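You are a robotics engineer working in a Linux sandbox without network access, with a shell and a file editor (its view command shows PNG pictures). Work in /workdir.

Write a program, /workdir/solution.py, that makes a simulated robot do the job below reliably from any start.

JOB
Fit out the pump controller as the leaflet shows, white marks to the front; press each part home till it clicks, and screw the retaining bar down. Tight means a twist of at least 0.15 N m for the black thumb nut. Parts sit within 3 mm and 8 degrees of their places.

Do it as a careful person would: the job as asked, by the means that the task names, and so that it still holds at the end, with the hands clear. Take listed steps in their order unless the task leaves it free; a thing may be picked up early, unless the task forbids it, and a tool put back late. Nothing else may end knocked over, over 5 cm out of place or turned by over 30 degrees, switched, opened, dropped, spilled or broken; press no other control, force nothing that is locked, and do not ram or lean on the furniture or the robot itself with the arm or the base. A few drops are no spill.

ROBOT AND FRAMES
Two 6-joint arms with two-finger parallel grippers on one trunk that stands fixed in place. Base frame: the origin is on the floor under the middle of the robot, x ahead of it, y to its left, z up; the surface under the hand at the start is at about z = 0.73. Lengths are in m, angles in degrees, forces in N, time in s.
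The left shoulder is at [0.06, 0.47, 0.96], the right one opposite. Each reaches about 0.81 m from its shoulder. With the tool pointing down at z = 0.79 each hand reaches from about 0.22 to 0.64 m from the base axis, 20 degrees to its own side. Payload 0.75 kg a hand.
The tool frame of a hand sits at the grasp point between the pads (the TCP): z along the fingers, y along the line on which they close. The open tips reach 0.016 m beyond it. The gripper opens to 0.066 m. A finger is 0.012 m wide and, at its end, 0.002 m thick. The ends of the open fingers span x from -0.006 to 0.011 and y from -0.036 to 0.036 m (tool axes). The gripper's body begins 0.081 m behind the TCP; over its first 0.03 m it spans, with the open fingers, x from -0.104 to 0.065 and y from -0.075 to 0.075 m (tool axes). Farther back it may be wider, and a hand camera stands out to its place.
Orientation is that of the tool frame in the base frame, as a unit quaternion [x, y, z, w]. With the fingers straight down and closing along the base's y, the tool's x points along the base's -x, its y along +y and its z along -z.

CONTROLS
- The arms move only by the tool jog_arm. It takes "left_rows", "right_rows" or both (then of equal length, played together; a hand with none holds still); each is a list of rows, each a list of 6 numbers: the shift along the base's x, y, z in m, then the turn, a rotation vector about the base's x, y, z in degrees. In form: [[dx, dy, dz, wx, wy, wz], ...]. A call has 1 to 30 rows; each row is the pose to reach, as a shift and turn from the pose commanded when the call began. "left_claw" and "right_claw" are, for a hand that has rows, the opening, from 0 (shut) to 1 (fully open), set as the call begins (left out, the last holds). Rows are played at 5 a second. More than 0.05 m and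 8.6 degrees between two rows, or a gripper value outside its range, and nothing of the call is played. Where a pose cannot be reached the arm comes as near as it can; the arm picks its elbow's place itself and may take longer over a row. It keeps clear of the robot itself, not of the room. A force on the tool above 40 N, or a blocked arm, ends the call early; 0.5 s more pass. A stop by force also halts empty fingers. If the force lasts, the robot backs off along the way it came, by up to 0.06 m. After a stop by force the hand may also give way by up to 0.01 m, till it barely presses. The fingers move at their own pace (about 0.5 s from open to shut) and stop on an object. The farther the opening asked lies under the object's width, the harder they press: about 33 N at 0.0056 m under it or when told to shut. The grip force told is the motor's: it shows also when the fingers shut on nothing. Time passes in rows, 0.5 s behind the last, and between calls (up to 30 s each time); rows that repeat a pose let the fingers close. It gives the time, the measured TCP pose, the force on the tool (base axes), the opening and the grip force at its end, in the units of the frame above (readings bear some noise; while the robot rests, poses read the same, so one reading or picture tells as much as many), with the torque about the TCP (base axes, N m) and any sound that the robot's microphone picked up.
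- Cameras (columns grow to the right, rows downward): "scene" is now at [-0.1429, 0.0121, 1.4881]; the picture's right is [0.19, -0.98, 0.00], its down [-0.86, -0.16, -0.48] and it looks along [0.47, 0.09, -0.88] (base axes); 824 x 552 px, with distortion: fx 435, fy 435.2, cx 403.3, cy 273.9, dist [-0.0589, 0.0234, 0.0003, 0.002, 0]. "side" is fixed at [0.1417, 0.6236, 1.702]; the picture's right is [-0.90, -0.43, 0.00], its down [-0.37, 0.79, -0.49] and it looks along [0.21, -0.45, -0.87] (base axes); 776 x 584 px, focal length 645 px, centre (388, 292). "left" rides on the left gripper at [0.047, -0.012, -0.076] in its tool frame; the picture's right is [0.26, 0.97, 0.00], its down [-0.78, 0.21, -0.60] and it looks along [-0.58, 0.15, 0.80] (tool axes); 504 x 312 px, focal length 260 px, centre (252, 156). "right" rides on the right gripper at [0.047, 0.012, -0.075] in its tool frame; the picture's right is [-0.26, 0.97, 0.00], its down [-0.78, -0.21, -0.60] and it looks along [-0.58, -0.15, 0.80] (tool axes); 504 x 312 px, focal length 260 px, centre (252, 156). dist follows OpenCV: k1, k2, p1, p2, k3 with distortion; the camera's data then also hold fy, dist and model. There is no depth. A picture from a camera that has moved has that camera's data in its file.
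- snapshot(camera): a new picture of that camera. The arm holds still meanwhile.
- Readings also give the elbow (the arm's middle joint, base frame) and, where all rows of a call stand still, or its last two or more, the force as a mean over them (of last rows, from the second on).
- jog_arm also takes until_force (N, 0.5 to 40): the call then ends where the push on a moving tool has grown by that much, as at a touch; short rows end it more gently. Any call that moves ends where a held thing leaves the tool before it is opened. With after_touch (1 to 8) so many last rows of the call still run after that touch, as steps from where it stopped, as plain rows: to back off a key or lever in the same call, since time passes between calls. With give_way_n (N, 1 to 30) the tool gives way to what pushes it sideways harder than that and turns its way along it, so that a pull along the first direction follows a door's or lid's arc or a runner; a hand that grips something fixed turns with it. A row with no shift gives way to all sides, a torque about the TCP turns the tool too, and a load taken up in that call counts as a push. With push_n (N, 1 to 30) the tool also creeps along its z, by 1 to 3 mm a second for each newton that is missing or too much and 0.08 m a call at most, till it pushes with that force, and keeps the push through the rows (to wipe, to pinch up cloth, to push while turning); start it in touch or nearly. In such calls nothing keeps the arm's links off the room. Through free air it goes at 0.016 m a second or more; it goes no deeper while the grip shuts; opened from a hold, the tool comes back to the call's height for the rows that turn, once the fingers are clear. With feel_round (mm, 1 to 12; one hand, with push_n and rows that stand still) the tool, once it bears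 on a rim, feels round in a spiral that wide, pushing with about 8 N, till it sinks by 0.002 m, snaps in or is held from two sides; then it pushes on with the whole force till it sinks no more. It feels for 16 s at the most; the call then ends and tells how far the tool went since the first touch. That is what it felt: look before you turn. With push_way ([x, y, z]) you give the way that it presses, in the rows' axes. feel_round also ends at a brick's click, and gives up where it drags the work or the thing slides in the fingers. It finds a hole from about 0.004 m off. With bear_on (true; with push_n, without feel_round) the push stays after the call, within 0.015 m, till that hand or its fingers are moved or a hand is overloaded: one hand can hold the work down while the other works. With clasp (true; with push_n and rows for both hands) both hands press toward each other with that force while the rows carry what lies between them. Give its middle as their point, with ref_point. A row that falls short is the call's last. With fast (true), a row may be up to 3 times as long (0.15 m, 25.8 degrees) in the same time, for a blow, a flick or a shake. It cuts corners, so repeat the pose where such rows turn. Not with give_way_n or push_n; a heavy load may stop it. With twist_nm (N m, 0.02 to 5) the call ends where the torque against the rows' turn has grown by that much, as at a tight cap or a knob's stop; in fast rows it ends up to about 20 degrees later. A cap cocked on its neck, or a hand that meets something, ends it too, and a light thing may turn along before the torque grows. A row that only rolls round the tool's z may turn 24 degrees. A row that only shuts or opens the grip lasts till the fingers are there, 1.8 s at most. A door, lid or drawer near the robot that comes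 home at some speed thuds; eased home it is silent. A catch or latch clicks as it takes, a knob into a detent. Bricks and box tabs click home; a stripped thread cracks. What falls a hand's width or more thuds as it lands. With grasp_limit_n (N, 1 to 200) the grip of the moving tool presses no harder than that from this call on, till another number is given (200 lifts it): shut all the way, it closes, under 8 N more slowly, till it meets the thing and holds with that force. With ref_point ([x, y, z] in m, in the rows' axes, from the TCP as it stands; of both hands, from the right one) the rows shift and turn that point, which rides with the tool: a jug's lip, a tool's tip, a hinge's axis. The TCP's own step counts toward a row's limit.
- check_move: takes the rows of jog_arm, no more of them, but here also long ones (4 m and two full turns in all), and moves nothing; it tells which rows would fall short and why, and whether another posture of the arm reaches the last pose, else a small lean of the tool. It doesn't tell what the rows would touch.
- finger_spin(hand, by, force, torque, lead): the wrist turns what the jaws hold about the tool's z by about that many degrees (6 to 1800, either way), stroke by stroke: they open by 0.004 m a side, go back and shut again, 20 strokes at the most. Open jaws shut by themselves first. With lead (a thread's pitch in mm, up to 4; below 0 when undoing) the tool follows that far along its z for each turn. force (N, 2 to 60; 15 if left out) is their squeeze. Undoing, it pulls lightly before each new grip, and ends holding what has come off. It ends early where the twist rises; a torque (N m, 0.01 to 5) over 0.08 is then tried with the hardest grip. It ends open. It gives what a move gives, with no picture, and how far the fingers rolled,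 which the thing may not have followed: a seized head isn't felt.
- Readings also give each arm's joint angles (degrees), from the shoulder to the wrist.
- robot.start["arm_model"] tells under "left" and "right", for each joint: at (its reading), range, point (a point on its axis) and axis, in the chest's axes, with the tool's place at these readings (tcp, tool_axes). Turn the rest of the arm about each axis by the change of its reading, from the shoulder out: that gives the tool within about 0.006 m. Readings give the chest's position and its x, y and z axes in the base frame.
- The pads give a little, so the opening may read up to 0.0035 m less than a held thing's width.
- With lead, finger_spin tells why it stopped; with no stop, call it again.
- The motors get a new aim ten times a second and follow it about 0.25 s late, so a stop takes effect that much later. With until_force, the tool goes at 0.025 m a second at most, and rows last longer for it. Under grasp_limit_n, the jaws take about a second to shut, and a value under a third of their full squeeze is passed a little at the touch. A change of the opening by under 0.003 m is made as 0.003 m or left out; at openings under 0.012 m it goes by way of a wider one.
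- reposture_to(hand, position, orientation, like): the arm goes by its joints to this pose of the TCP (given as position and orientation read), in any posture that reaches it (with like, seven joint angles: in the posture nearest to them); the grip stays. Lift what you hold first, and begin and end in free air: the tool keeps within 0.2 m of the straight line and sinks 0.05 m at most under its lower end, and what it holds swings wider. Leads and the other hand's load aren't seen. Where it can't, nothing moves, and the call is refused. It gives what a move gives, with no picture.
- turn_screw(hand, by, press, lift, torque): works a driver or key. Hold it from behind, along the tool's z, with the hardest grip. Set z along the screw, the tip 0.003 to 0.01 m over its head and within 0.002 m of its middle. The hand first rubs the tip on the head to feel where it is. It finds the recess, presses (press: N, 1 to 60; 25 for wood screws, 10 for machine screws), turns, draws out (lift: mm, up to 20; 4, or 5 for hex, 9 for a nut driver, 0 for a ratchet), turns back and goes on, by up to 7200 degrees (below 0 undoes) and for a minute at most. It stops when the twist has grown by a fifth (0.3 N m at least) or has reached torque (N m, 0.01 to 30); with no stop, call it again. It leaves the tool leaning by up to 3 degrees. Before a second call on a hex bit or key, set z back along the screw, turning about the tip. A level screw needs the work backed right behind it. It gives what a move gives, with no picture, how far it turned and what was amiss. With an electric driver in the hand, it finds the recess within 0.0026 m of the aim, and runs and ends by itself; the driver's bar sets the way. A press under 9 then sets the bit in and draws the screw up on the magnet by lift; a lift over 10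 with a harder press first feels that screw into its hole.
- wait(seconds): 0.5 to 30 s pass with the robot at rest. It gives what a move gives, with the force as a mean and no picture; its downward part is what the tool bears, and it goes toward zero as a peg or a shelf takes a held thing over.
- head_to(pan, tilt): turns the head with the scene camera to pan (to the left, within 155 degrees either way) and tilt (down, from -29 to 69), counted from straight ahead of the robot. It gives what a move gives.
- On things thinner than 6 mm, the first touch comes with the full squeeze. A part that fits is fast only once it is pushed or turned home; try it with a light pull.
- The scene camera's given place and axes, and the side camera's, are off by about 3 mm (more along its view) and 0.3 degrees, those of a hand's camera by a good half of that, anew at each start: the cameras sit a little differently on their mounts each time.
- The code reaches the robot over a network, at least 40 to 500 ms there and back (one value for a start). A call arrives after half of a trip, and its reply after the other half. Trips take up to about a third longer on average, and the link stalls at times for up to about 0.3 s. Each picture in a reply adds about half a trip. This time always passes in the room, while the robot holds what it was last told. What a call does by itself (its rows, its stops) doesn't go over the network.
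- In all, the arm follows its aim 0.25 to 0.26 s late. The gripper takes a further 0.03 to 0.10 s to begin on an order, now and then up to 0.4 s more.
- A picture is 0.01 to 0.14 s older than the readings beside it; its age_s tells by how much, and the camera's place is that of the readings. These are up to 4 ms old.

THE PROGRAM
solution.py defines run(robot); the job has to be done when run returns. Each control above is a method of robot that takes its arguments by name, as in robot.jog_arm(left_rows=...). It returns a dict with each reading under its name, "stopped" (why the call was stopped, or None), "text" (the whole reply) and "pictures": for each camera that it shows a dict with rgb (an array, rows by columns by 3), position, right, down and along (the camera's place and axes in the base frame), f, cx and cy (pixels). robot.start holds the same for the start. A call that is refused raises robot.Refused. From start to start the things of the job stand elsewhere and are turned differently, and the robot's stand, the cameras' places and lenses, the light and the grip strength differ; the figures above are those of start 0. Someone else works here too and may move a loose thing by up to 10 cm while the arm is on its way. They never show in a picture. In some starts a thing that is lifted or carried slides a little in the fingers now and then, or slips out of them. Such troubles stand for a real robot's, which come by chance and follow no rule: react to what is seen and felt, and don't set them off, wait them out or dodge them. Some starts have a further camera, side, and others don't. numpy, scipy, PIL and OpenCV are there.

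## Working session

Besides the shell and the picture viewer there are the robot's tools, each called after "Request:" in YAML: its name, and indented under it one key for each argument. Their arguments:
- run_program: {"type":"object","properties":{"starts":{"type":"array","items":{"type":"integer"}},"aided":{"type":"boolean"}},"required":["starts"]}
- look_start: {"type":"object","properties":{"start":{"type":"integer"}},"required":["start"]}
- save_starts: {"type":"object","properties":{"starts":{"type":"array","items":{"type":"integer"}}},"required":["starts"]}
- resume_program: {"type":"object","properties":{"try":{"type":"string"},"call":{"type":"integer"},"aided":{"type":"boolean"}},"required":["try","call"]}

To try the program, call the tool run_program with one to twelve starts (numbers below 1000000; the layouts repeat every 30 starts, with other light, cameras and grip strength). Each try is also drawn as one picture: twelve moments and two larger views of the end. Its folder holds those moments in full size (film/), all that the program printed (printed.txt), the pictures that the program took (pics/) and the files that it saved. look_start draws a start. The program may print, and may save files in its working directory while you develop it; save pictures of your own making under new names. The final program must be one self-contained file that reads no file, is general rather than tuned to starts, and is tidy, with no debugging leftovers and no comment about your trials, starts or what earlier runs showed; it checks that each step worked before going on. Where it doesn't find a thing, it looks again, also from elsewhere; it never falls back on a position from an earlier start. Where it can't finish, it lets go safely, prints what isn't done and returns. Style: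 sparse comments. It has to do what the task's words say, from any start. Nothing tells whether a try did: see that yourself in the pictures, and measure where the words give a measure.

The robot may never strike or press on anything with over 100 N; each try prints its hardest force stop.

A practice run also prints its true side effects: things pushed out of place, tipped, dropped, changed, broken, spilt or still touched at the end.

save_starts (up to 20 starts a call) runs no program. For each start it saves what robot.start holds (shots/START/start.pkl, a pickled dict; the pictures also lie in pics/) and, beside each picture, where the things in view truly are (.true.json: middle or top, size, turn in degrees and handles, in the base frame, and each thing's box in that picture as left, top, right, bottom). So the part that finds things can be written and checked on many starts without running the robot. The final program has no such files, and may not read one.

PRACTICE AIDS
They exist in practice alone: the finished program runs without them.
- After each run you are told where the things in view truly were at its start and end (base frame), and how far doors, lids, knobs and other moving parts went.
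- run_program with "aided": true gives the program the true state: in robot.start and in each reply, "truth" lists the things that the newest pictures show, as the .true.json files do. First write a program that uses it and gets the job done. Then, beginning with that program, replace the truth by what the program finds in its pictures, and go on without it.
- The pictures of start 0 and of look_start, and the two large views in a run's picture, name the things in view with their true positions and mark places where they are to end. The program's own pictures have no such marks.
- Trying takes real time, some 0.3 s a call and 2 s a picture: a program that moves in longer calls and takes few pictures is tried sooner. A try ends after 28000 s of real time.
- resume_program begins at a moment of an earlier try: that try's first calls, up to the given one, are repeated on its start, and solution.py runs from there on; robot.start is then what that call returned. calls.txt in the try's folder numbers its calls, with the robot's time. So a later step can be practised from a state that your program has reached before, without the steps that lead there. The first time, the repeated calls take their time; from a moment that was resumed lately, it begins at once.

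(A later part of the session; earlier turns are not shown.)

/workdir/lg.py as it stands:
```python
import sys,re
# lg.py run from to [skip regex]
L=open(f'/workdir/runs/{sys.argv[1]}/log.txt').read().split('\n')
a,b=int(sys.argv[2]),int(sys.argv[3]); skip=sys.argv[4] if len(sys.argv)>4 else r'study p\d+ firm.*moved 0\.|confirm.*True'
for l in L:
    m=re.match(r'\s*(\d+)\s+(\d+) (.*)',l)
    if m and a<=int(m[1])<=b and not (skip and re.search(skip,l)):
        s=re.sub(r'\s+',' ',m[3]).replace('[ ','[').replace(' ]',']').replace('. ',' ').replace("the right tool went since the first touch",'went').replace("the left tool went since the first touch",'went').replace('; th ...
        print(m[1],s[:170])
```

```bash
cd /workdir; for s in 0 1 10; do echo "=== $s"; tail -32 runs/031_start$s/log.txt | cut -c1-230; done
```

```text
=== 0
 245  951 picked False 65.70 0.00
 245  951 plan supply module 0 6.20 R w58 c1.0 60>30(seat)
 247  970   confirm p67 supply module True 0.49 0.44 0.68 [ -81.7 -394.    20.5] up [ 0.02 -1.    0.  ]
 247  970 picked False 65.70 0.10
 247  972 plan supply module 1200 7.43 R w58 c1.0 45>45(seat)
 249  984   confirm p68 supply module True 0.57 0.67 0.90 [ -71.9 -402.7   19.4] up [-0.   -1.   -0.01]
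 249  984 picked False 65.70 0.00
 249  984 plan supply module 0 6.23 R w58 c1.0 60>30(seat)
 251 1001   confirm p69 supply module True 0.54 0.37 0.71 [ -75.8 -391.5   19.1] up [-0.01  1.    0.01]
 251 1001 picked False 65.70 0.00
 252 1015 BACK OFF   File "solution.py", line 1795, in g|    r=f(self,*a,**k); after(self,r,*a,**k); return r|  File "solution.py", line 1331, in next_step|    raise Trouble('no way to bring it to its place was found')|<run_path>.
 253 1032 BACK OFF   File "solution.py", line 1795, in g|    r=f(self,*a,**k); after(self,r,*a,**k); return r|  File "solution.py", line 1331, in next_step|    raise Trouble('no way to bring it to its place was found')|<run_path>.
 253 1038 FAILED Traceback (most recent call last):
  File "solution.py", line 1888, in run
    if not t.done: b.install(t)
                   ~~~~~~~~~^^^
  File "solution.py", line 1795, in g
    r=f(self,*a,**k); after(self,r,*a,**k); return r
  File "solution.py", line 1691, in install
    arm = self.fetch(thing)
  File "solution.py", line 1795, in g
    r=f(self,*a,**k); after(self,r,*a,**k); return r
  File "solution.py", line 1437, in fetch
    arm, hold, width, P, is_seat = Planner(self, thing).next_step()
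                                   ~~~~~~~~~~~~~~~~~~~~~~~~~~~~~~^^
  File "solution.py", line 1795, in g
    r=f(self,*a,**k); after(self,r,*a,**k); return r
  File "solution.py", line 1331, in next_step
    raise Trouble('no way to bring it to its place was found')
<run_path>.Trouble: no way to bring it to its place was found

 254 1047 BACK OFF NoneType: None|
=== 1
  72  269   bear 0 [ 1.5 -0.7  0.6 -0.2  0.   0.3] [1.5 0.4 0.3] 
  73  270   frame 0.55 1467 0.26 [-0.2 -0.  -0. ] 0.43
  73  271   study p23 LOOSE 0.70 0.56 0.75 moved 1.63 [ 0.4 -0.3  0.9 -0.5  0.2  0.2] gap 29.7 [ 0.8 -0.4  2.1 -0.7  0.2  0.6]
  73  271  IN 1 [ 0.8 -0.4  2.1 -0.7  0.2  0.6]
  76  279 ## point released
  77  280   rise p24 green plug 0.27 0.77 [-0.   0.   0.3 -0.1 -0.1  0.2]
  77  280 ## point done green plug
  77  283 plan grey plug 1200 9.35 L w31 c0.6 5>5(-163,-10 up) R w31 c0.0 0>0(seat)
  80  295   confirm p25 grey plug True 0.62 0.61 0.92 [-190.4  394.5   10. ] up [-0.  0. -1.]
  80  295 picked False 50.00 0.00
  81  310 BACK OFF   File "solution.py", line 1795, in g|    r=f(self,*a,**k); after(self,r,*a,**k); return r|  File "solution.py", line 1331, in next_step|    raise Trouble('no way to bring it to its place was found')|<run_path>.
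  82  327 BACK OFF   File "solution.py", line 1795, in g|    r=f(self,*a,**k); after(self,r,*a,**k); return r|  File "solution.py", line 1331, in next_step|    raise Trouble('no way to bring it to its place was found')|<run_path>.
  82  335 FAILED Traceback (most recent call last):
  File "solution.py", line 1888, in run
    if not t.done: b.install(t)
                   ~~~~~~~~~^^^
  File "solution.py", line 1795, in g
    r=f(self,*a,**k); after(self,r,*a,**k); return r
  File "solution.py", line 1691, in install
    arm = self.fetch(thing)
  File "solution.py", line 1795, in g
    r=f(self,*a,**k); after(self,r,*a,**k); return r
  File "solution.py", line 1437, in fetch
    arm, hold, width, P, is_seat = Planner(self, thing).next_step()
                                   ~~~~~~~~~~~~~~~~~~~~~~~~~~~~~~^^
  File "solution.py", line 1795, in g
    r=f(self,*a,**k); after(self,r,*a,**k); return r
  File "solution.py", line 1331, in next_step
    raise Trouble('no way to bring it to its place was found')
<run_path>.Trouble: no way to bring it to its place was found

  83  342 BACK OFF NoneType: None|
=== 10
 112  532   rise p34 green plug 0.16 0.77 [ 0.1 -0.1  0.2  0.1  0.   0.1]
 112  532 ## point done green plug
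 112  541 plan grey plug 1500 24.31 L w31 c0.6 47>55(-153,8 ly) R w31 c0.6 55>35(seat)
 114  559 stopped stopped in row 11 (left hand): the force on the tool passed its limit at 53 N (the readings are from after the stop); the commanded pose is now the measured one
 115  561 BACK OFF     arm.travel(backed(planned @ hold, BACK_OFF), self.room(), claw=max(gap, .05))|    ~~~~~~~~~~^^^^^^^^^^^^^^^^^^^^^^^^^^^^^^^^^^^^^^^^^^^^^^^^^^^^^^^^^^^^^^^^^^^|  File "solution.py", line 793, in travel|    r
 115  570 plan grey plug 1500 24.31 L w31 c0.6 47>55(-153,8 ly) R w31 c0.6 55>35(seat)
 115  577 NO ROUTE
 116  587 BACK OFF     try: return _route(a,T,room)|                ~~~~~~^^^^^^^^^^|  File "solution.py", line 789, in route|    raise Trouble('no free way for the %s arm' % self.hand)|<run_path>.Trouble: no free way for the left
 116  595 plan grey plug 1500 23.80 L w31 c0.6 47>55(-135,-14 ly) R w31 c0.6 55>35(seat)
 116  602 NO ROUTE
 116  602 FAILED )
  File "solution.py", line 1795, in g
    r=f(self,*a,**k); after(self,r,*a,**k); return r
  File "solution.py", line 1439, in fetch
    self.pick(arm, thing, hold, width)
    ~~~~~~~~~^^^^^^^^^^^^^^^^^^^^^^^^^
  File "solution.py", line 1795, in g
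    r=f(self,*a,**k); after(self,r,*a,**k); return r
  File "solution.py", line 1362, in pick
    arm.travel(backed(planned @ hold, BACK_OFF), self.room(), claw=max(gap, .05))
    ~~~~~~~~~~^^^^^^^^^^^^^^^^^^^^^^^^^^^^^^^^^^^^^^^^^^^^^^^^^^^^^^^^^^^^^^^^^^^
  File "solution.py", line 792, in travel
    if self.follow(self.route(T, room), **options):
                   ~~~~~~~~~~^^^^^^^^^
  File "solution.py", line 1852, in route
    try: return _route(a,T,room)
                ~~~~~~^^^^^^^^^^
  File "solution.py", line 789, in route
    raise Trouble('no free way for the %s arm' % self.hand)
<run_path>.Trouble: no free way for the left arm

 117  614 BACK OFF NoneType: None|
```

```bash
cd /workdir && sed -i 's/s\[:170\]/s[:int(sys.argv[5]) if len(sys.argv)>5 else 150]/' lg.py; for s in 1 10; do echo "=== $s"; python lg.py 031_start$s 0 115 'study|frame|bear|point|lined' | head -48; done
```

```text
=== 1
5 set up [-0.49 -0 -0.74] []
11  confirm p3 green plug True 0.60 0.69 0.94 [-142.8 -18.9 8.2] up [1 0 0.]
13  confirm p4 grey plug True 0.57 0.64 0.82 [-184.4 379 5.7] up [-0 -0 1.]
20  confirm p7 rear relay True 0.80 0.58 1.09 [-103.8 -329.3 10.5] up [1 -0 -0.]
22  confirm p8 front relay True 0.77 0.57 1.06 [12.8 -233 10.6] up [1 0 0.]
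24  confirm p9 supply module True 0.76 0.79 1.15 [-19.5 -412.9 19.3] up [-0 -1 -0.]
26  confirm p10 left thumb nut True 0.77 0.47 1.01 [-57 -250.1 7.2] up [-0 0 1.]
28  confirm p11 right thumb nut True 0.78 0.37 0.96 [-126.4 -176.7 7.2] up [-0 0 1.]
28 plan green plug 1200 12.37 R w31 c2.5 40>50(-125,-377 up) R w31 c0.0 5>5(seat)
30  confirm p12 green plug True 0.66 0.29 0.81 [-143.5 -18.6 8.2] up [1 0 0.]
35 picked True 29.70 33.10
35 plan green plug 1200 7.75 R w31 c0.0 -1>50(-125,-377 up) R w31 c0.0 5>5(seat)
37  look p14 False 0.70 243 0.71
43  look p15 False 0.78 228 0.48
43  confirm p15 green plug True 0.77 0.65 1.09 [-125.8 -376.9 14.6] up [-0.01 -0 1.]
43 plan green plug 0 1.32 R w31 c0.0 5>5(seat)
45  confirm p16 green plug True 0.70 0.86 1.12 [-124.2 -377.6 15.2] up [0 -0 1.]
51 picked True 29.70 33.10
51 plan green plug 0 0.74 R w31 c0.0 -1>4(seat)
68  feel [1.9 -1.1 5.2 -1.1 0.2 -0.8] [-2.1 -3.5 12.3] ['went: [0.0001, 0.0, -0.0015]']
71  pushed 1 [1.9 -0.8 0.8 0.3 -0.2 0.4]
73  IN 1 [0.8 -0.4 2.1 -0.7 0.2 0.6]
77  rise p24 green plug 0.27 0.77 [-0 0 0.3 -0.1 -0.1 0.2]
77 plan grey plug 1200 9.35 L w31 c0.6 5>5(-163,-10 up) R w31 c0.0 0>0(seat)
80  confirm p25 grey plug True 0.62 0.61 0.92 [-190.4 394.5 10.] up [-0 0 -1.]
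80 picked False 50.00 0.00
81 BACK OFF File "solution.py", line 1795, in g| r=f(self,*a,**k); after(self,r,*a,**k); return r| File "solution.py", line 1331, in next_step| raise Tro
82 BACK OFF File "solution.py", line 1795, in g| r=f(self,*a,**k); after(self,r,*a,**k); return r| File "solution.py", line 1331, in next_step| raise Tro
82 FAILED Traceback (most recent call last):
83 BACK OFF NoneType: None|
=== 10
5 set up [-0.44 -0 -0.74] []
11  confirm p3 green plug True 0.54 0.77 0.92 [-134.2 -32.6 8.1] up [1 0 0.]
13  confirm p4 grey plug True 0.61 0.74 0.94 [-184.4 394.7 11.6] up [-0.21 0.01 -0.98]
20  confirm p7 rear relay True 0.78 0.59 1.07 [13 -283.6 10.7] up [1 -0 0.]
22  confirm p8 front relay True 0.79 0.60 1.09 [-110.6 -334.8 10.6] up [1 -0 -0.]
24  look p9 False 0.67 219 1.57
24  confirm p9 supply module True 0.54 0.84 0.96 [125.5 -397.4 19.1] up [0 -1 -0.]
26  confirm p10 left thumb nut True 0.77 0.54 1.04 [-75.3 -238.1 7.1] up [0 0 1.]
28  confirm p11 right thumb nut True 0.78 0.56 1.06 [-114.6 -212.8 7.2] up [0 -0 1.]
28 plan green plug 1200 12.24 L w31 c0.6 55>35(-162,-112 up) R w31 c0.0 0>0(seat)
31  confirm p12 green plug True 0.69 0.41 0.86 [-133.3 -30.4 10.6] up [0.98 -0.04 -0.2]
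31 picked False 50.20 0.00
31 plan green plug 1200 10.99 R w31 c0.6 51>50(-23,-348 up) R w31 c0.0 0>0(seat)
35  confirm p13 green plug True 0.75 0.50 1.00 [-134.4 -32.5 8.2] up [1 -0 0.]
35 picked False 50.20 0.10
35 plan green plug 1200 11.98 L w31 c0.6 55>35(-158,-60 up) R w31 c0.0 0>0(seat)
38  confirm p14 green plug True 0.71 0.45 0.89 [-133.4 -31.9 10.2] up [0.98 -0.04 -0.2]
38 picked False 50.20 0.00
38 plan green plug 1200 11.13 R w31 c0.6 56>45(-158,-150 up) R w31 c0.0 0>0(seat)
41  confirm p15 green plug True 0.75 0.46 0.97 [-134.4 -32.3 8.2] up [1 -0 0.]
41 picked False 50.20 0.00
41 plan green plug 1200 12.09 L w31 c0.6 55>35(-142,-77 up) R w31 c0.0 0>0(seat)
44  confirm p16 green plug True 0.63 0.41 0.80 [-132.9 -29.3 11.2] up [0.98 -0.07 -0.19]
44 picked False 50.20 0.00
44 plan green plug 1500 19.62 R w31 c0.6 12>0(0,-399 ly) R w31 c0.6 50>40(0,-391 up) R w31 c0.0 0>0(seat)
48  confirm p17 green plug True 0.67 0.85 1.10 [-134.5 -32.4 8.2] up [1 -0 0.]
48 picked False 50.20 0.00
48 plan green plug 1200 12.04 L w31 c0.6 55>35(-155,-68 up) R w31 c0.0 0>0(seat)
51  confirm p18 green plug True 0.72 0.44 0.90 [-133.2 -30.9 10.6] up [0.98 -0.05 -0.19]
51 picked False 50.20 0.00
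51 plan green plug 1200 11.08 R w31 c0.6 51>50(0,-349 up) R w31 c0.0 0>0(seat)
55  confirm p19 green plug True 0.75 0.51 1.00 [-134.3 -32.9 8.2] up [1 -0 0.]
55 picked False 50.20 0.00
55 plan green plug 1200 12.14 L w31 c0.6 35>55(-163,-28 up) R w31 c0.0 0>0(seat)
58  confirm p20 green plug True 0.57 0.65 0.90 [-134.4 -33 8.2] up [1 -0 0.]
64 picked True 29.60 32.80
64 plan green plug 1200 8.12 L w31 c0.0 -1>55(-163,-28 up) R w31 c0.0 0>0(seat)
67 plan green plug 1200 8.35 L w31 c0.0 -1>58(-157,-87 up) R w31 c0.0 0>0(seat)
76  confirm p24 green plug True 0.65 0.58 0.90 [-157.5 -85.9 16.1] up [-0.05 -0 1.]
76 plan green plug 0 1.18 R w31 c0.0 3>0(seat)
79  confirm p25 green plug True 0.69 0.88 1.10 [-157.2 -84.2 16.] up [0.11 -0.03 0.99]
79 picked False 50.20 0.00
79 plan green plug 0 1.19 R w31 c0.0 6>0(seat)
81  confirm p26 green plug True 0.58 0.85 1.00 [-157.2 -84.3 16.] up [0.1 -0.03 0.99]
87 picked True 30.00 33.10
87 plan green plug 0 0.69 R w31 c0.0 -1>7(seat)
104  feel [0.1 -0 5.2 -0.7 0.3 -1.1] [-4.8 -11 11.7] ['went: [0.0002, -0.0002, -0.0018]']
106  pushed 1 [-0.1 -0.2 0.5 0 -0.1 0.4]
```

```bash
cd /workdir && python pv.py 3 -1 0 031_start1 0 4 25 031_start10 4 12 14
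```

```text
(no output)
```

View /workdir/v/a.png

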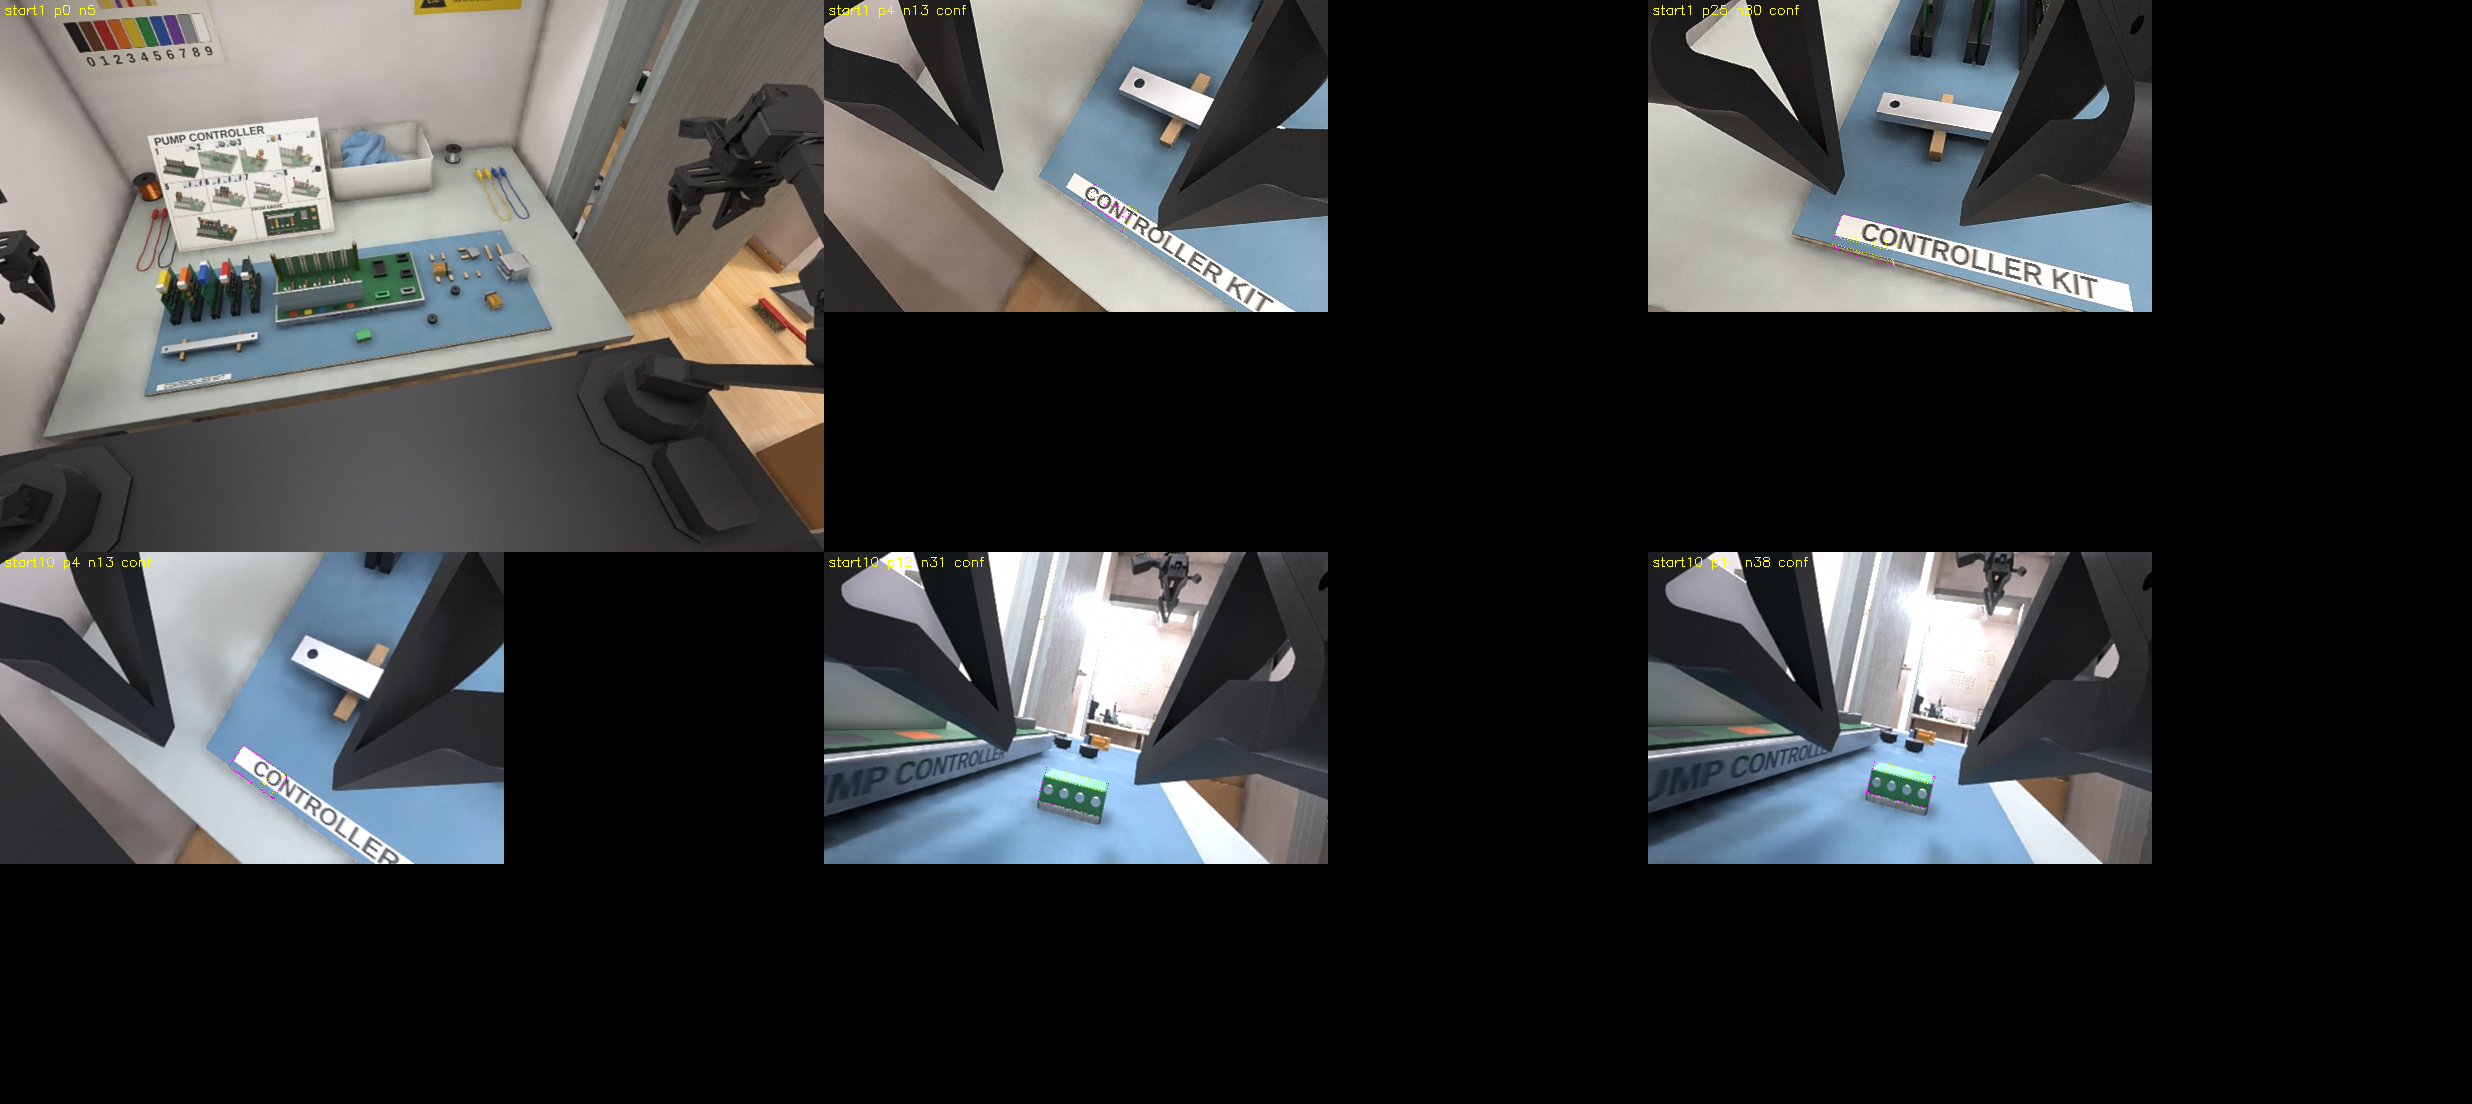

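```bash
cd /workdir && python lg.py 031_start0 0 30 'study|frame|bear|point|lined' | grep -i supply;  python lg.py 031_start0 185 252 'study|frame|bear|point|lined' | head -50; echo ==== 9;  python lg.py 031_start9 28 160 'frame|point|lined|study p\d+ firm' | head -120
```

```text
17  confirm p6 supply module True 0.74 0.63 1.05 [-71.8 -402.5 19.6] up [-0 -1 -0.]
185  look p49 False 0.56 51 1.41
185 picked True 41.80 32.90
185 plan front relay 1500 15.73 R w43 c0.0 -1>0(-56,-199 ly) R w28 c0.6 45>45(9,-334 up) R w28 c0.0 0>0(seat)
194  confirm p51 front relay True 0.75 0.64 1.07 [-55.6 -214.4 10.2] up [1 -0.01 -0.01]
194 plan front relay 1200 10.08 R w28 c0.6 45>45(9,-334 up) R w28 c0.0 0>0(seat)
196  confirm p52 front relay True 0.59 0.33 0.75 [-55.8 -214.1 10.4] up [1 -0.01 -0.]
201 picked True 26.80 32.70
201 plan front relay 1200 7.21 R w28 c0.0 -1>45(14,-357 up) R w28 c0.0 0>0(seat)
209  confirm p55 front relay True 0.76 0.60 1.05 [14 -358.1 21.9] up [0.01 -0 1.]
209 plan front relay 0 1.00 R w28 c0.0 0>0(seat)
211  confirm p56 front relay True 0.69 0.61 1.00 [14 -357.7 22.2] up [0.01 -0 1.]
218 picked True 26.80 33.60
218 plan front relay 0 0.59 R w28 c0.0 -1>0(seat)
226  feel [1 0.3 4.1 -0.4 0.2 -0.2] [-1.3 -2.7 10.7] ['went: [0.0001, 0.0001, -0.0014]']
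229  pushed 1 [0.8 -0.3 -0.2 0.2 0.4 -0.]
231  IN 1 [-0.1 -0.5 -0.1 0.1 0.5 -0.]
235  rise p61 front relay 0.20 0.75 [0 -0.3 0.2 0.3 0.5 -0.2]
235 plan supply module 0 6.18 R w58 c1.0 60>30(seat)
237  confirm p62 supply module False 0.36 0.50 0.60 [-68.5 -400.1 19.5] up [-0.01 -1 0.]
237 picked False 65.70 0.10
241  confirm p64 supply module True 0.78 0.67 1.11 [-71.3 -402.7 19.3] up [0 -1 -0.]
241 plan supply module 0 6.16 R w58 c1.0 60>30(seat)
243  confirm p65 supply module True 0.44 0.45 0.66 [-82.2 -392.2 19.8] up [0 -1 0.]
243 picked False 65.70 0.00
243 plan supply module 1200 7.44 R w58 c1.0 45>45(seat)
245  confirm p66 supply module True 0.58 0.70 0.93 [-71.9 -402.8 19.7] up [-0 -1 -0.]
245 picked False 65.70 0.00
245 plan supply module 0 6.20 R w58 c1.0 60>30(seat)
247  confirm p67 supply module True 0.49 0.44 0.68 [-81.7 -394 20.5] up [0.02 -1 0.]
247 picked False 65.70 0.10
247 plan supply module 1200 7.43 R w58 c1.0 45>45(seat)
249  confirm p68 supply module True 0.57 0.67 0.90 [-71.9 -402.7 19.4] up [-0 -1 -0.01]
249 picked False 65.70 0.00
249 plan supply module 0 6.23 R w58 c1.0 60>30(seat)
251  confirm p69 supply module True 0.54 0.37 0.71 [-75.8 -391.5 19.1] up [-0.01 1 0.01]
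251 picked False 65.70 0.00
252 BACK OFF File "solution.py", line 1795, in g| r=f(self,*a,**k); after(self,r,*a,**k); return r| File "solution.py", line 1331, in next_step| raise Tro
==== 9
30  look p11 False 0.44 171 0.04
30 picked True 29.80 33.30
30 plan green plug 1200 14.38 R w31 c0.0 -1>5(-76,-216 ly) R w31 c0.6 55>35(seat)
39  confirm p13 green plug True 0.64 0.88 1.04 [-69.8 -221.3 8.] up [1 0 0.02]
39 plan green plug 1200 9.09 R w31 c2.5 54>35(seat)
42  confirm p14 green plug True 0.72 0.35 0.89 [-69.5 -222.3 7.8] up [1 0 0.02]
47 picked True 29.80 32.80
47 plan green plug 0 3.63 R w31 c0.0 -1>35(seat)
61  bear 8 [-0.3 -0.6 7.2 0 -0 0.2] [3.4 4.3 8.9] 
62  feel [-0.6 0.1 6.6 0.7 -0.1 1.1] [10.2 11.8 13.6] ['went: [-0.0002, 0.0001, -0.0005]']
63  bear 18 [-0.3 -0 4.7 0.4 -0 0.8] [-9.1 -5.6 12.3] 
64  bear 18 [-0.4 -0.1 4.5 0 -0.1 0.4] [8.3 8.9 19.4] 
65  bear 26 [-0.3 0 0.6 -0.4 -0.3 0.3] [0.7 0.8 23.3] ['heard: snap']
65  pushed 1 [-0.3 0 0.6 -0.4 -0.3 0.3]
66  bear 0 [-0.7 0.2 0.9 1.1 0.4 1.1] [4.3 1.2 0.] 
67  IN 1 [-0.6 0.4 1.4 1.1 0.5 1.1]
71  look p22 False 0.09 1659 7.40
71  rise p22 green plug -1.98 0.35 [-0.3 -1.1 -2 0 -0.1 0.2]
71 plan grey plug 1200 16.43 R w31 c0.6 0>0(-63,-405 ly) R w31 c0.6 60>30(seat)
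73  look p23 False 0.32 1698 11.14
73  confirm p23 grey plug True 0.72 0.91 1.17 [-111.8 -93.8 7.9] up [1 0 0.]
78  look p24 False 0.39 906 13.28
78 picked True 29.80 33.30
78 plan grey plug 1200 14.73 R w31 c0.0 -1>1(-20,-363 ly) R w31 c0.6 60>30(seat)
85  confirm p26 grey plug True 0.70 0.95 1.14 [-16.8 -371.9 8.2] up [1 -0.02 0.02]
85 plan grey plug 1200 8.49 R w31 c2.5 59>30(seat)
88  confirm p27 grey plug True 0.60 0.44 0.82 [-15.9 -375.4 7.7] up [-1 -0 0.]
88 picked False 49.80 0.00
88 plan grey plug 1200 9.71 R w31 c2.5 45>45(seat)
90  confirm p28 grey plug True 0.38 0.76 0.76 [-16.2 -374.2 7.7] up [-1 -0 0.]
95  study p29 LOOSE 0.18 1.43 0.39 moved 9.60 [-2.8 0.3 8.7 -0.3 5 0.3] gap 29.8 
95 picked True 29.80 33.20
95 plan grey plug 1200 8.16 R w31 c0.0 -1>51(-54,-210 up) R w31 c0.0 0>0(seat)
97  look p30 False 0.41 1041 2.51
97  study p30 LOOSE 0.10 1.23 0.51 moved 3.14 [1.1 0.4 -2 -0.9 -0.1 -0.1] gap 29.8 [-0.8 -76.3 0.2 -0.6 -0.7 138.1]
97 plan grey plug 1200 7.80 R w31 c0.0 -1>51(59,-280 up) R w31 c0.0 0>0(seat)
104  confirm p32 grey plug True 0.64 0.22 0.74 [60.6 -277.1 10.4] up [-0 0 -1.]
104 plan grey plug 1500 19.23 R w31 c2.5 45>45(-30,-357 ly) R w31 c0.6 60>30(seat)
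106  confirm p33 grey plug True 0.69 0.22 0.80 [60.6 -277.2 10.4] up [-0.01 0 -1.]
111 picked True 29.80 33.30
111 plan grey plug 1200 14.32 R w31 c0.0 -1>45(-30,-357 ly) R w31 c0.6 60>30(seat)
113  study p35 LOOSE 0.58 0.20 0.65 moved 0.41 [0.2 0 -0.1 0.1 -1.1 0.] gap 29.8 
118  confirm p36 grey plug True 0.69 0.78 1.08 [-27.3 -366.5 7.2] up [1 -0 0.]
118 plan grey plug 1200 9.34 R w31 c2.5 60>30(seat)
120  confirm p37 grey plug True 0.73 0.27 0.83 [-27 -367.3 8.1] up [1 -0.01 -0.01]
125 picked True 29.80 32.90
125 plan grey plug 0 2.39 R w31 c0.0 -1>30(seat)
127  look p39 False 0.21 1173 7.17
129  look p40 False 0.19 1092 2.24
132  look p41 False 0.19 1110 3.15
134  look p42 False 0.19 1104 1.96
137  look p43 False 0.19 1071 2.53
139  bear 8 [0.3 -0 9.8 -0 -0 -0.2] [-5.4 -4 7.8] 
140  feel [0.6 -0.3 9.6 -0.6 -0.2 -0.7] [-7.7 -7.5 9.4] ['went: [0.0001, -0.0002, -0.0001]']
141  bear 18 [-0.2 -0.7 9.5 -0.2 -0.3 1.5] [1.4 1.7 20.2] 
142 stopped stopped in row 3 (right hand): it sank and bears again, or is held from two sides
142  feel [-4.5 -8.2 1.8 -1.7 1.1 3.1] [4.8 3.5 2.7] ['went: [-0.0037, -0.0066, -0.0081]', 'stopped in row 3 (right hand): it sank and bears again, or is 
143  bear 18 [-3.9 -7.7 1.2 -0.7 -0.6 0.4] [1 2.4 16.4] 
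144  bear 18 [-4 -7.5 1.2 -0.5 -0.4 0.1] [-5.6 -2.5 17.5] 
145  bear 26 [-4 -7.5 1 -0.4 -0.3 -0.1] [1.4 1.4 27.1] 
146  bear 34 [-4 -7.4 0.8 -0.3 -0.2 -0.1] [4 5 33.2] 
146  pushed 0 [-4 -7.4 0.8 -0.3 -0.2 -0.1]
147  bear 0 [-4.6 -3 2 1.3 0.6 -1.1] [0.5 0.1 0.1] 
148  IN True [-14.6 -0.4 2.3 1.4 0.6 -2.5]
152  rise p45 grey plug None 0.25 [0.5 -0 -2.2 0 0.9 0.]
152  confirm p45 grey plug True 0.56 0.76 0.93 [-48.3 -141.7 39.6] up [0 1 -0.01]
152 plan grey plug 1500 26.65 R w26 c6.6 40>50(-19,-398 ly) R w31 c0.6 55>35(seat)
154  confirm p46 grey plug False 0.28 0.63 0.54 [-48.3 -134.9 38.2] up [0.94 -0.34 0.05]
154 picked False 49.80 0.10
156  confirm p47 grey plug True 0.64 0.87 1.03 [-92.2 -139.2 10.7] up [-0.01 0.01 -1.]
157 BACK OFF File "solution.py", line 1795, in g| r=f(self,*a,**k); after(self,r,*a,**k); return r| File "solution.py", line 1331, in next_step| raise Tro
158 BACK OFF File "solution.py", line 1795, in g| r=f(self,*a,**k); after(self,r,*a,**k); return r| File "solution.py", line 1331, in next_step| raise Tro
158 FAILED Traceback (most recent call last):
159 BACK OFF NoneType: None|
```

```bash
cd /workdir && python pv.py 3 1 0 031_start0 62 65 66 031_start9 22 27 28 && python lg.py 031_start14 255 350 'frame|point|lined|study p\d+ firm' | head -70
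```

```text
255  bear 8 [1.3 -0.2 5.9 -0 -0.5 0.9] [-5.9 -7.7 9.9] 
256  feel [1.3 1 5.5 -0.5 -0.4 1.2] [-8.4 -12.9 11.2] ['went: [0.0001, 0.0013, -0.0004]']
257  bear 18 [1.5 0.6 5.4 -0.4 -0.4 1.3] [7 6.5 21.1] 
258  feel [-1.5 -6.4 5 -3 0.7 0.9] [-7.9 -11.9 13.7] ['went: [-0.002, -0.0057, -0.0003]']
259  bear 18 [-1.2 -7.4 3.3 -0.9 -0 0.1] [7.6 6.8 20.] 
260  bear 18 [-1.1 -7.2 2.8 0.3 -0.3 0.3] [1.8 0.2 17.8] 
261  bear 26 [-0.6 -8.3 2.2 -0.2 -0.3 0.1] [-7.8 -9.1 24.6] 
262  bear 34 [0.3 -11.4 -1.7 -0.8 0.1 -0.1] [0.2 0.7 33.5] 
263  bear 34 [0.4 -11.5 -1.7 -0.8 0.1 -0.1] [7.2 9.6 35.9] 
263  pushed 0 [0.4 -11.5 -1.7 -0.8 0.1 -0.1]
264  bear 0 [0.3 -7.9 -0.7 1.8 -0.1 -0.5] [10.2 12.9 -1.9] 
265  look p72 False 0.41 1032 0.44
265  study p72 LOOSE 0.09 2.42 0.28 moved 11.14 [-0.1 3 4.2 -4.9 -0.3 1.5] gap 57.6 [-0.7 -5 4 -3.3 -0.1 0.9]
265  IN True [-0.7 -5 4 -3.3 -0.1 0.9]
269  rise p73 supply module None 0.11 [-0.1 -0 6.6 -0.1 -0.3 -0.1]
269  confirm p73 supply module True 0.38 0.74 0.68 [19.8 -99.9 56.6] up [-0.01 -0 1.]
269 plan supply module 0 2.35 L w40 c0.0 25>25(seat)
272  confirm p74 supply module False 0.35 0.55 0.58 [18.4 -96.2 56.2] up [-0.01 0 1.]
272 picked False 50.90 0.20
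274  confirm p75 supply module True 0.62 0.70 0.92 [23.3 -97.7 53.1] up [0.03 1 -0.06]
274 plan supply module 1200 14.61 R w58 c1.6 34>60(-116,-214 up) L w58 c1.0 0>0(seat)
277  confirm p76 supply module True 0.72 0.70 1.03 [23.1 -95.9 53.2] up [0.01 0.99 -0.12]
283  study p77 LOOSE 0.60 23.90 0.67 moved 4.58 [0.1 -0.6 0.5 -2.7 0.3 -1.3] gap 57.6 [-2.6 16.4 56.9 90.6 0.3 -0.4]
283 picked True 57.60 32.80
283 plan supply module 1200 8.56 R w58 c0.0 -1>53(-116,-214 up) L w58 c1.0 0>0(seat)
292  confirm p79 supply module True 0.64 0.62 0.94 [-116.1 -214.7 32.3] up [-0 -0 1.]
292 plan supply module 0 2.02 L w58 c1.0 0>0(seat)
295  confirm p80 supply module True 0.56 0.72 0.91 [-115.7 -214.3 31.8] up [0 -0.01 1.]
300  study p81 LOOSE 0.41 16.19 0.60 moved 23.40 [0.2 17 -5.3 18.8 0.1 -0.1] gap 57.4 
300 picked True 57.40 33.30
300 plan supply module 0 1.02 L w58 c0.0 -1>18(seat)
302  study p82 LOOSE 0.57 17.42 0.66 moved 5.43 [1.1 -0.5 2.2 1.1 -0.6 -0.4] gap 57.4 [1.9 2.7 27.9 3.4 -0.8 -0.2]
302 plan supply module 0 1.29 L w58 c0.0 -1>21(seat)
317  bear 8 [0.3 -0.1 3.2 0 -0 0.2] [4.6 -3.9 12.2] 
318  bear 18 [0.2 -0.1 3.1 -0.1 0.2 0.5] [0.9 -0.4 15.5] 
319  bear 26 [0.5 0.2 3.1 -0 0.1 0.4] [-2.9 2.3 24.1] 
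320  bear 34 [0.4 5.4 0.2 0.5 0.8 1.4] [-0.7 2.2 32.] 
321  bear 34 [0.7 5.7 -0.3 0.2 0.4 0.2] [3.4 -1.6 35.6] 
321  pushed 0 [0.7 5.7 -0.3 0.2 0.4 0.2]
322  bear 0 [1.1 4.3 -1.4 -0.9 0.3 0.5] [4.7 -1 1.4] 
323  study p88 LOOSE 0.66 7.34 0.70 moved 2.57 [-0.1 0.6 0.1 0.8 0.8 0.1] gap 57.6 [0.8 6.2 -0.5 -0.3 1.6 0.4]
323  IN True [0.8 6.2 -0.5 -0.3 1.6 0.4]
327  rise p89 supply module None 0.32 [0 0 3.6 -0.2 0.1 -0.6]
327  confirm p89 supply module True 0.52 0.58 0.78 [29.2 -70.4 56.8] up [0 -0 1.]
327 plan supply module 0 1.85 L w58 c1.0 0>0(seat)
329  confirm p90 supply module False 0.38 0.45 0.58 [36 -56.3 56.3] up [0 -0 1.]
329 picked False 66.00 0.10
339  confirm p94 supply module False 0.32 0.55 0.55 [-193.5 73.3 25.2] up [-0.06 0.99 -0.15]
341  confirm p95 supply module True 0.33 0.83 0.70 [-192.1 293.5 31.] up [0.05 -0.18 0.98]
341 plan supply module 0 6.91 L w58 c3.5 31>20(seat)
343  confirm p96 supply module True 0.39 0.76 0.73 [-193.7 295.1 34.5] up [0.2 -0.38 0.9]
343 picked False 66.00 0.10
344 BACK OFF File "solution.py", line 1795, in g| r=f(self,*a,**k); after(self,r,*a,**k); return r| File "solution.py", line 1331, in next_step| raise Tro
345 BACK OFF File "solution.py", line 1795, in g| r=f(self,*a,**k); after(self,r,*a,**k); return r| File "solution.py", line 1331, in next_step| raise Tro
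345 FAILED Traceback (most recent call last):
346 BACK OFF NoneType: None|
```

View /workdir/v/a.png

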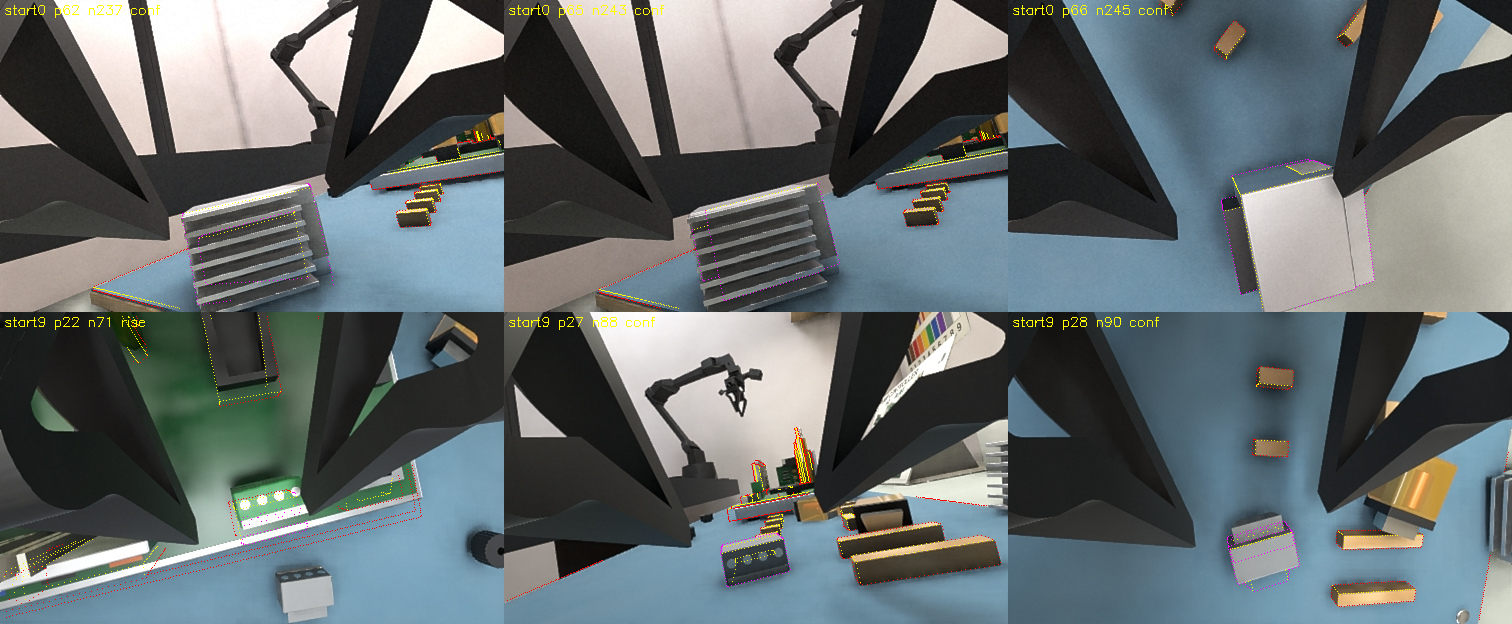

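```bash
cd /workdir && python pv.py 3 1 0 031_start14 71-73 81 87 89 && python lg.py 031_start3 0 860 'frame|lined|study|bear|confirm.*True|picked True|feel|pushed|released|over' 130 | cut -c1-130 | awk 'NR<=95'
```

```text
5 set up [-0.59 0 -0.74] []
21 ## point surveyed
21 plan green plug 1500 22.22 R w31 c0.6 4>5(-154,-408 ly) R w31 c0.6 50>40(-147,-393 up) R w31 c0.0 20>20(seat)
30 plan green plug 1500 19.89 R w31 c0.0 -1>5(-154,-408 ly) R w31 c0.6 50>40(-157,-409 up) R w31 c0.0 20>20(seat)
32  look p11 False 0.68 180 1.11
37 plan green plug 1200 12.48 R w31 c0.6 50>40(-157,-409 up) R w31 c0.0 20>20(seat)
45 plan green plug 1200 8.84 R w31 c0.0 -1>39(-157,-409 up) R w31 c0.0 20>20(seat)
53 plan green plug 0 2.66 R w31 c0.0 20>20(seat)
61 plan green plug 0 1.93 R w31 c0.0 -1>20(seat)
84  IN 1 [-0.5 -0.2 0.9 -0 0.3 0.2]
88  rise p25 green plug 0.49 0.67 [-0 -0.3 0.5 0.4 0 -0.]
88 ## point done green plug
88 plan grey plug 1200 14.01 R w31 c2.5 38>50(-156,-346 up) R w31 c0.0 5>5(seat)
90  look p26 False 0.73 168 0.06
95  look p27 False 0.61 174 0.83
95 plan grey plug 1200 8.11 R w31 c0.0 -1>50(-156,-346 up) R w31 c0.0 5>5(seat)
103 plan grey plug 0 1.58 R w31 c0.0 5>5(seat)
105  look p30 False 0.64 234 0.13
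110  look p31 False 0.63 192 0.05
110 plan grey plug 0 1.08 R w31 c0.0 -1>5(seat)
134  IN False [-0.1 0.3 9.7 0.4 -0.7 0.1]
136 plan grey plug 0 1.01 R w31 c0.0 -1>6(seat)
160  IN 1 [-0.1 -0.5 1.4 -0.2 -0.1 0.2]
164  rise p45 grey plug 1.64 0.66 [-0.2 -0.4 1.6 0.2 -0.3 -0.]
164 ## point done grey plug
164 plan rear relay 1200 14.29 R w28 c0.6 35>55(-145,-391 up) R w28 c0.0 30>30(seat)
174 plan rear relay 1200 11.08 R w28 c0.0 -1>55(-145,-391 up) R w28 c0.0 30>30(seat)
177 plan rear relay 1200 10.77 R w28 c0.0 -1>48(-158,-382 up) R w28 c0.0 30>30(seat)
185 plan rear relay 0 4.40 R w28 c0.0 30>30(seat)
187  look p51 False 0.65 210 0.46
192  look p52 False 0.43 150 0.14
192 plan rear relay 0 3.51 R w28 c0.0 -1>31(seat)
215  IN 1 [-0.8 -0.7 3.5 -0.4 -0.1 -0.3]
219  rise p59 rear relay 4.89 0.56 [-0.2 0.6 4.9 -1.6 -0.5 -0.2]
228 POKED 1
229  rise p61 rear relay 3.31 0.59 [-0.6 0.5 3.3 -1.4 -1.6 -0.2]
239 POKED 1
240  rise p63 rear relay 3.04 0.59 [-0.5 0.1 3 -0.2 -1.6 -0.2]
250 POKED 1
251  rise p65 rear relay 0.74 0.54 [-0.7 -0 0.7 0.1 -2.1 -0.]
251 ## point done rear relay
251 plan front relay 1500 24.57 R w43 c6.6 5>5(-133,-367 ly) R w28 c0.6 50>40(-163,-383 up) R w28 c0.0 15>15(seat)
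258 plan front relay 1500 16.85 R w43 c0.0 -1>5(-133,-367 ly) R w28 c0.6 50>40(-163,-383 up) R w28 c0.0 15>15(seat)
265 plan front relay 1200 10.80 R w28 c0.0 50>40(-163,-383 up) R w28 c0.0 15>15(seat)
274 plan front relay 1200 8.27 R w28 c0.0 -1>41(-163,-383 up) R w28 c0.0 15>15(seat)
281 plan front relay 0 2.20 R w28 c0.0 15>15(seat)
283  look p74 False 0.50 207 0.13
288  look p75 False 0.49 150 0.03
288 plan front relay 0 2.37 R w28 c0.0 -1>12(seat)
291 plan front relay 0 1.66 R w28 c0.0 -1>14(seat)
315  IN 1 [0.5 0.1 1.8 -0.2 -0.7 0.]
319  rise p83 front relay 1.97 0.69 [-0 0.2 2 -0 -0.5 -0.3]
319 ## point done front relay
319 plan supply module 1200 13.09 R w40 c0.0 24>25(-161,-398 up) R w40 c0.0 40>40(seat)
328 plan supply module 1200 12.05 R w40 c0.0 -1>26(-161,-398 up) R w40 c0.0 40>40(seat)
331 plan supply module 1200 11.91 R w40 c0.0 -1>20(-161,-398 up) R w40 c0.0 40>40(seat)
338 plan supply module 0 6.43 R w40 c0.0 40>40(seat)
341  look p89 False 0.37 126 0.38
348  look p90 False 0.57 93 0.10
348 plan supply module 1200 12.28 R w40 c0.0 -1>33(-164,-378 up) R w40 c0.0 40>40(seat)
350  look p91 False 0.56 84 0.01
350 plan supply module 1200 12.05 R w40 c0.0 -1>23(-160,-339 up) R w40 c0.0 40>40(seat)
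352  look p92 False 0.62 120 0.12
352 plan supply module 1200 12.18 R w40 c0.0 -1>28(-163,-343 up) R w40 c0.0 40>40(seat)
354  look p93 False 0.54 123 0.05
359 plan supply module 1200 12.17 R w40 c0.0 -1>29(-159,-344 up) R w40 c0.0 40>40(seat)
361  look p94 False 0.51 132 0.18
361 plan supply module 1200 12.22 R w40 c0.0 -1>28(-159,-344 up) R w40 c0.0 40>40(seat)
363  look p95 False 0.55 129 0.06
367 stopped stopped in row 8 (right hand): the force on the tool passed its limit at 40 N (the readings are from after the stop)
368 plan supply module 1200 12.20 R w40 c0.0 -1>28(-157,-320 up) R w40 c0.0 40>40(seat)
370  look p96 False 0.59 150 0.26
370 plan supply module 1200 12.06 R w40 c0.0 -1>21(-157,-405 up) R w40 c0.0 40>40(seat)
372  look p97 False 0 0 0.00
372 plan supply module 1200 11.98 R w40 c0.0 -1>17(-157,-405 up) R w40 c0.0 40>40(seat)
374  look p98 False 0 0 0.00
379 plan supply module 1200 11.98 R w40 c0.0 -1>16(-164,-368 up) R w40 c0.0 40>40(seat)
381  look p99 False 0 0 0.00
381 plan supply module 1200 11.79 R w40 c0.0 -1>6(-157,-345 up) R w40 c0.0 40>40(seat)
383  look p100 False 0 0 0.00
383 plan supply module 1200 11.84 R w40 c0.0 -1>8(-139,-387 up) R w40 c0.0 40>40(seat)
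385  look p101 False 0.61 108 0.63
385 plan supply module 1200 11.80 R w40 c0.0 -1>13(-157,-397 up) R w40 c0.0 40>40(seat)
387  look p102 False 0.51 42 0.13
394  look p103 False 0.52 111 0.80
394 plan supply module 0 6.43 R w40 c0.0 40>40(seat)
396  look p104 False 0.29 114 0.88
401  look p105 False 0 0 0.00
401 plan supply module 1200 12.26 R w40 c0.0 -1>32(-156,-315 up) R w40 c0.0 40>40(seat)
403  look p106 False 0.52 87 0.25
403 plan supply module 1200 12.10 R w40 c0.0 -1>22(-147,-397 up) R w40 c0.0 40>40(seat)
405  look p107 False 0 0 0.00
405 plan supply module 1200 12.08 R w40 c0.0 -1>14(-147,-397 up) R w40 c0.0 40>40(seat)
407  look p108 False 0.48 45 0.25
407 plan supply module 1200 11.95 R w40 c0.0 -1>7(-124,-374 up) R w40 c0.0 40>40(seat)
```

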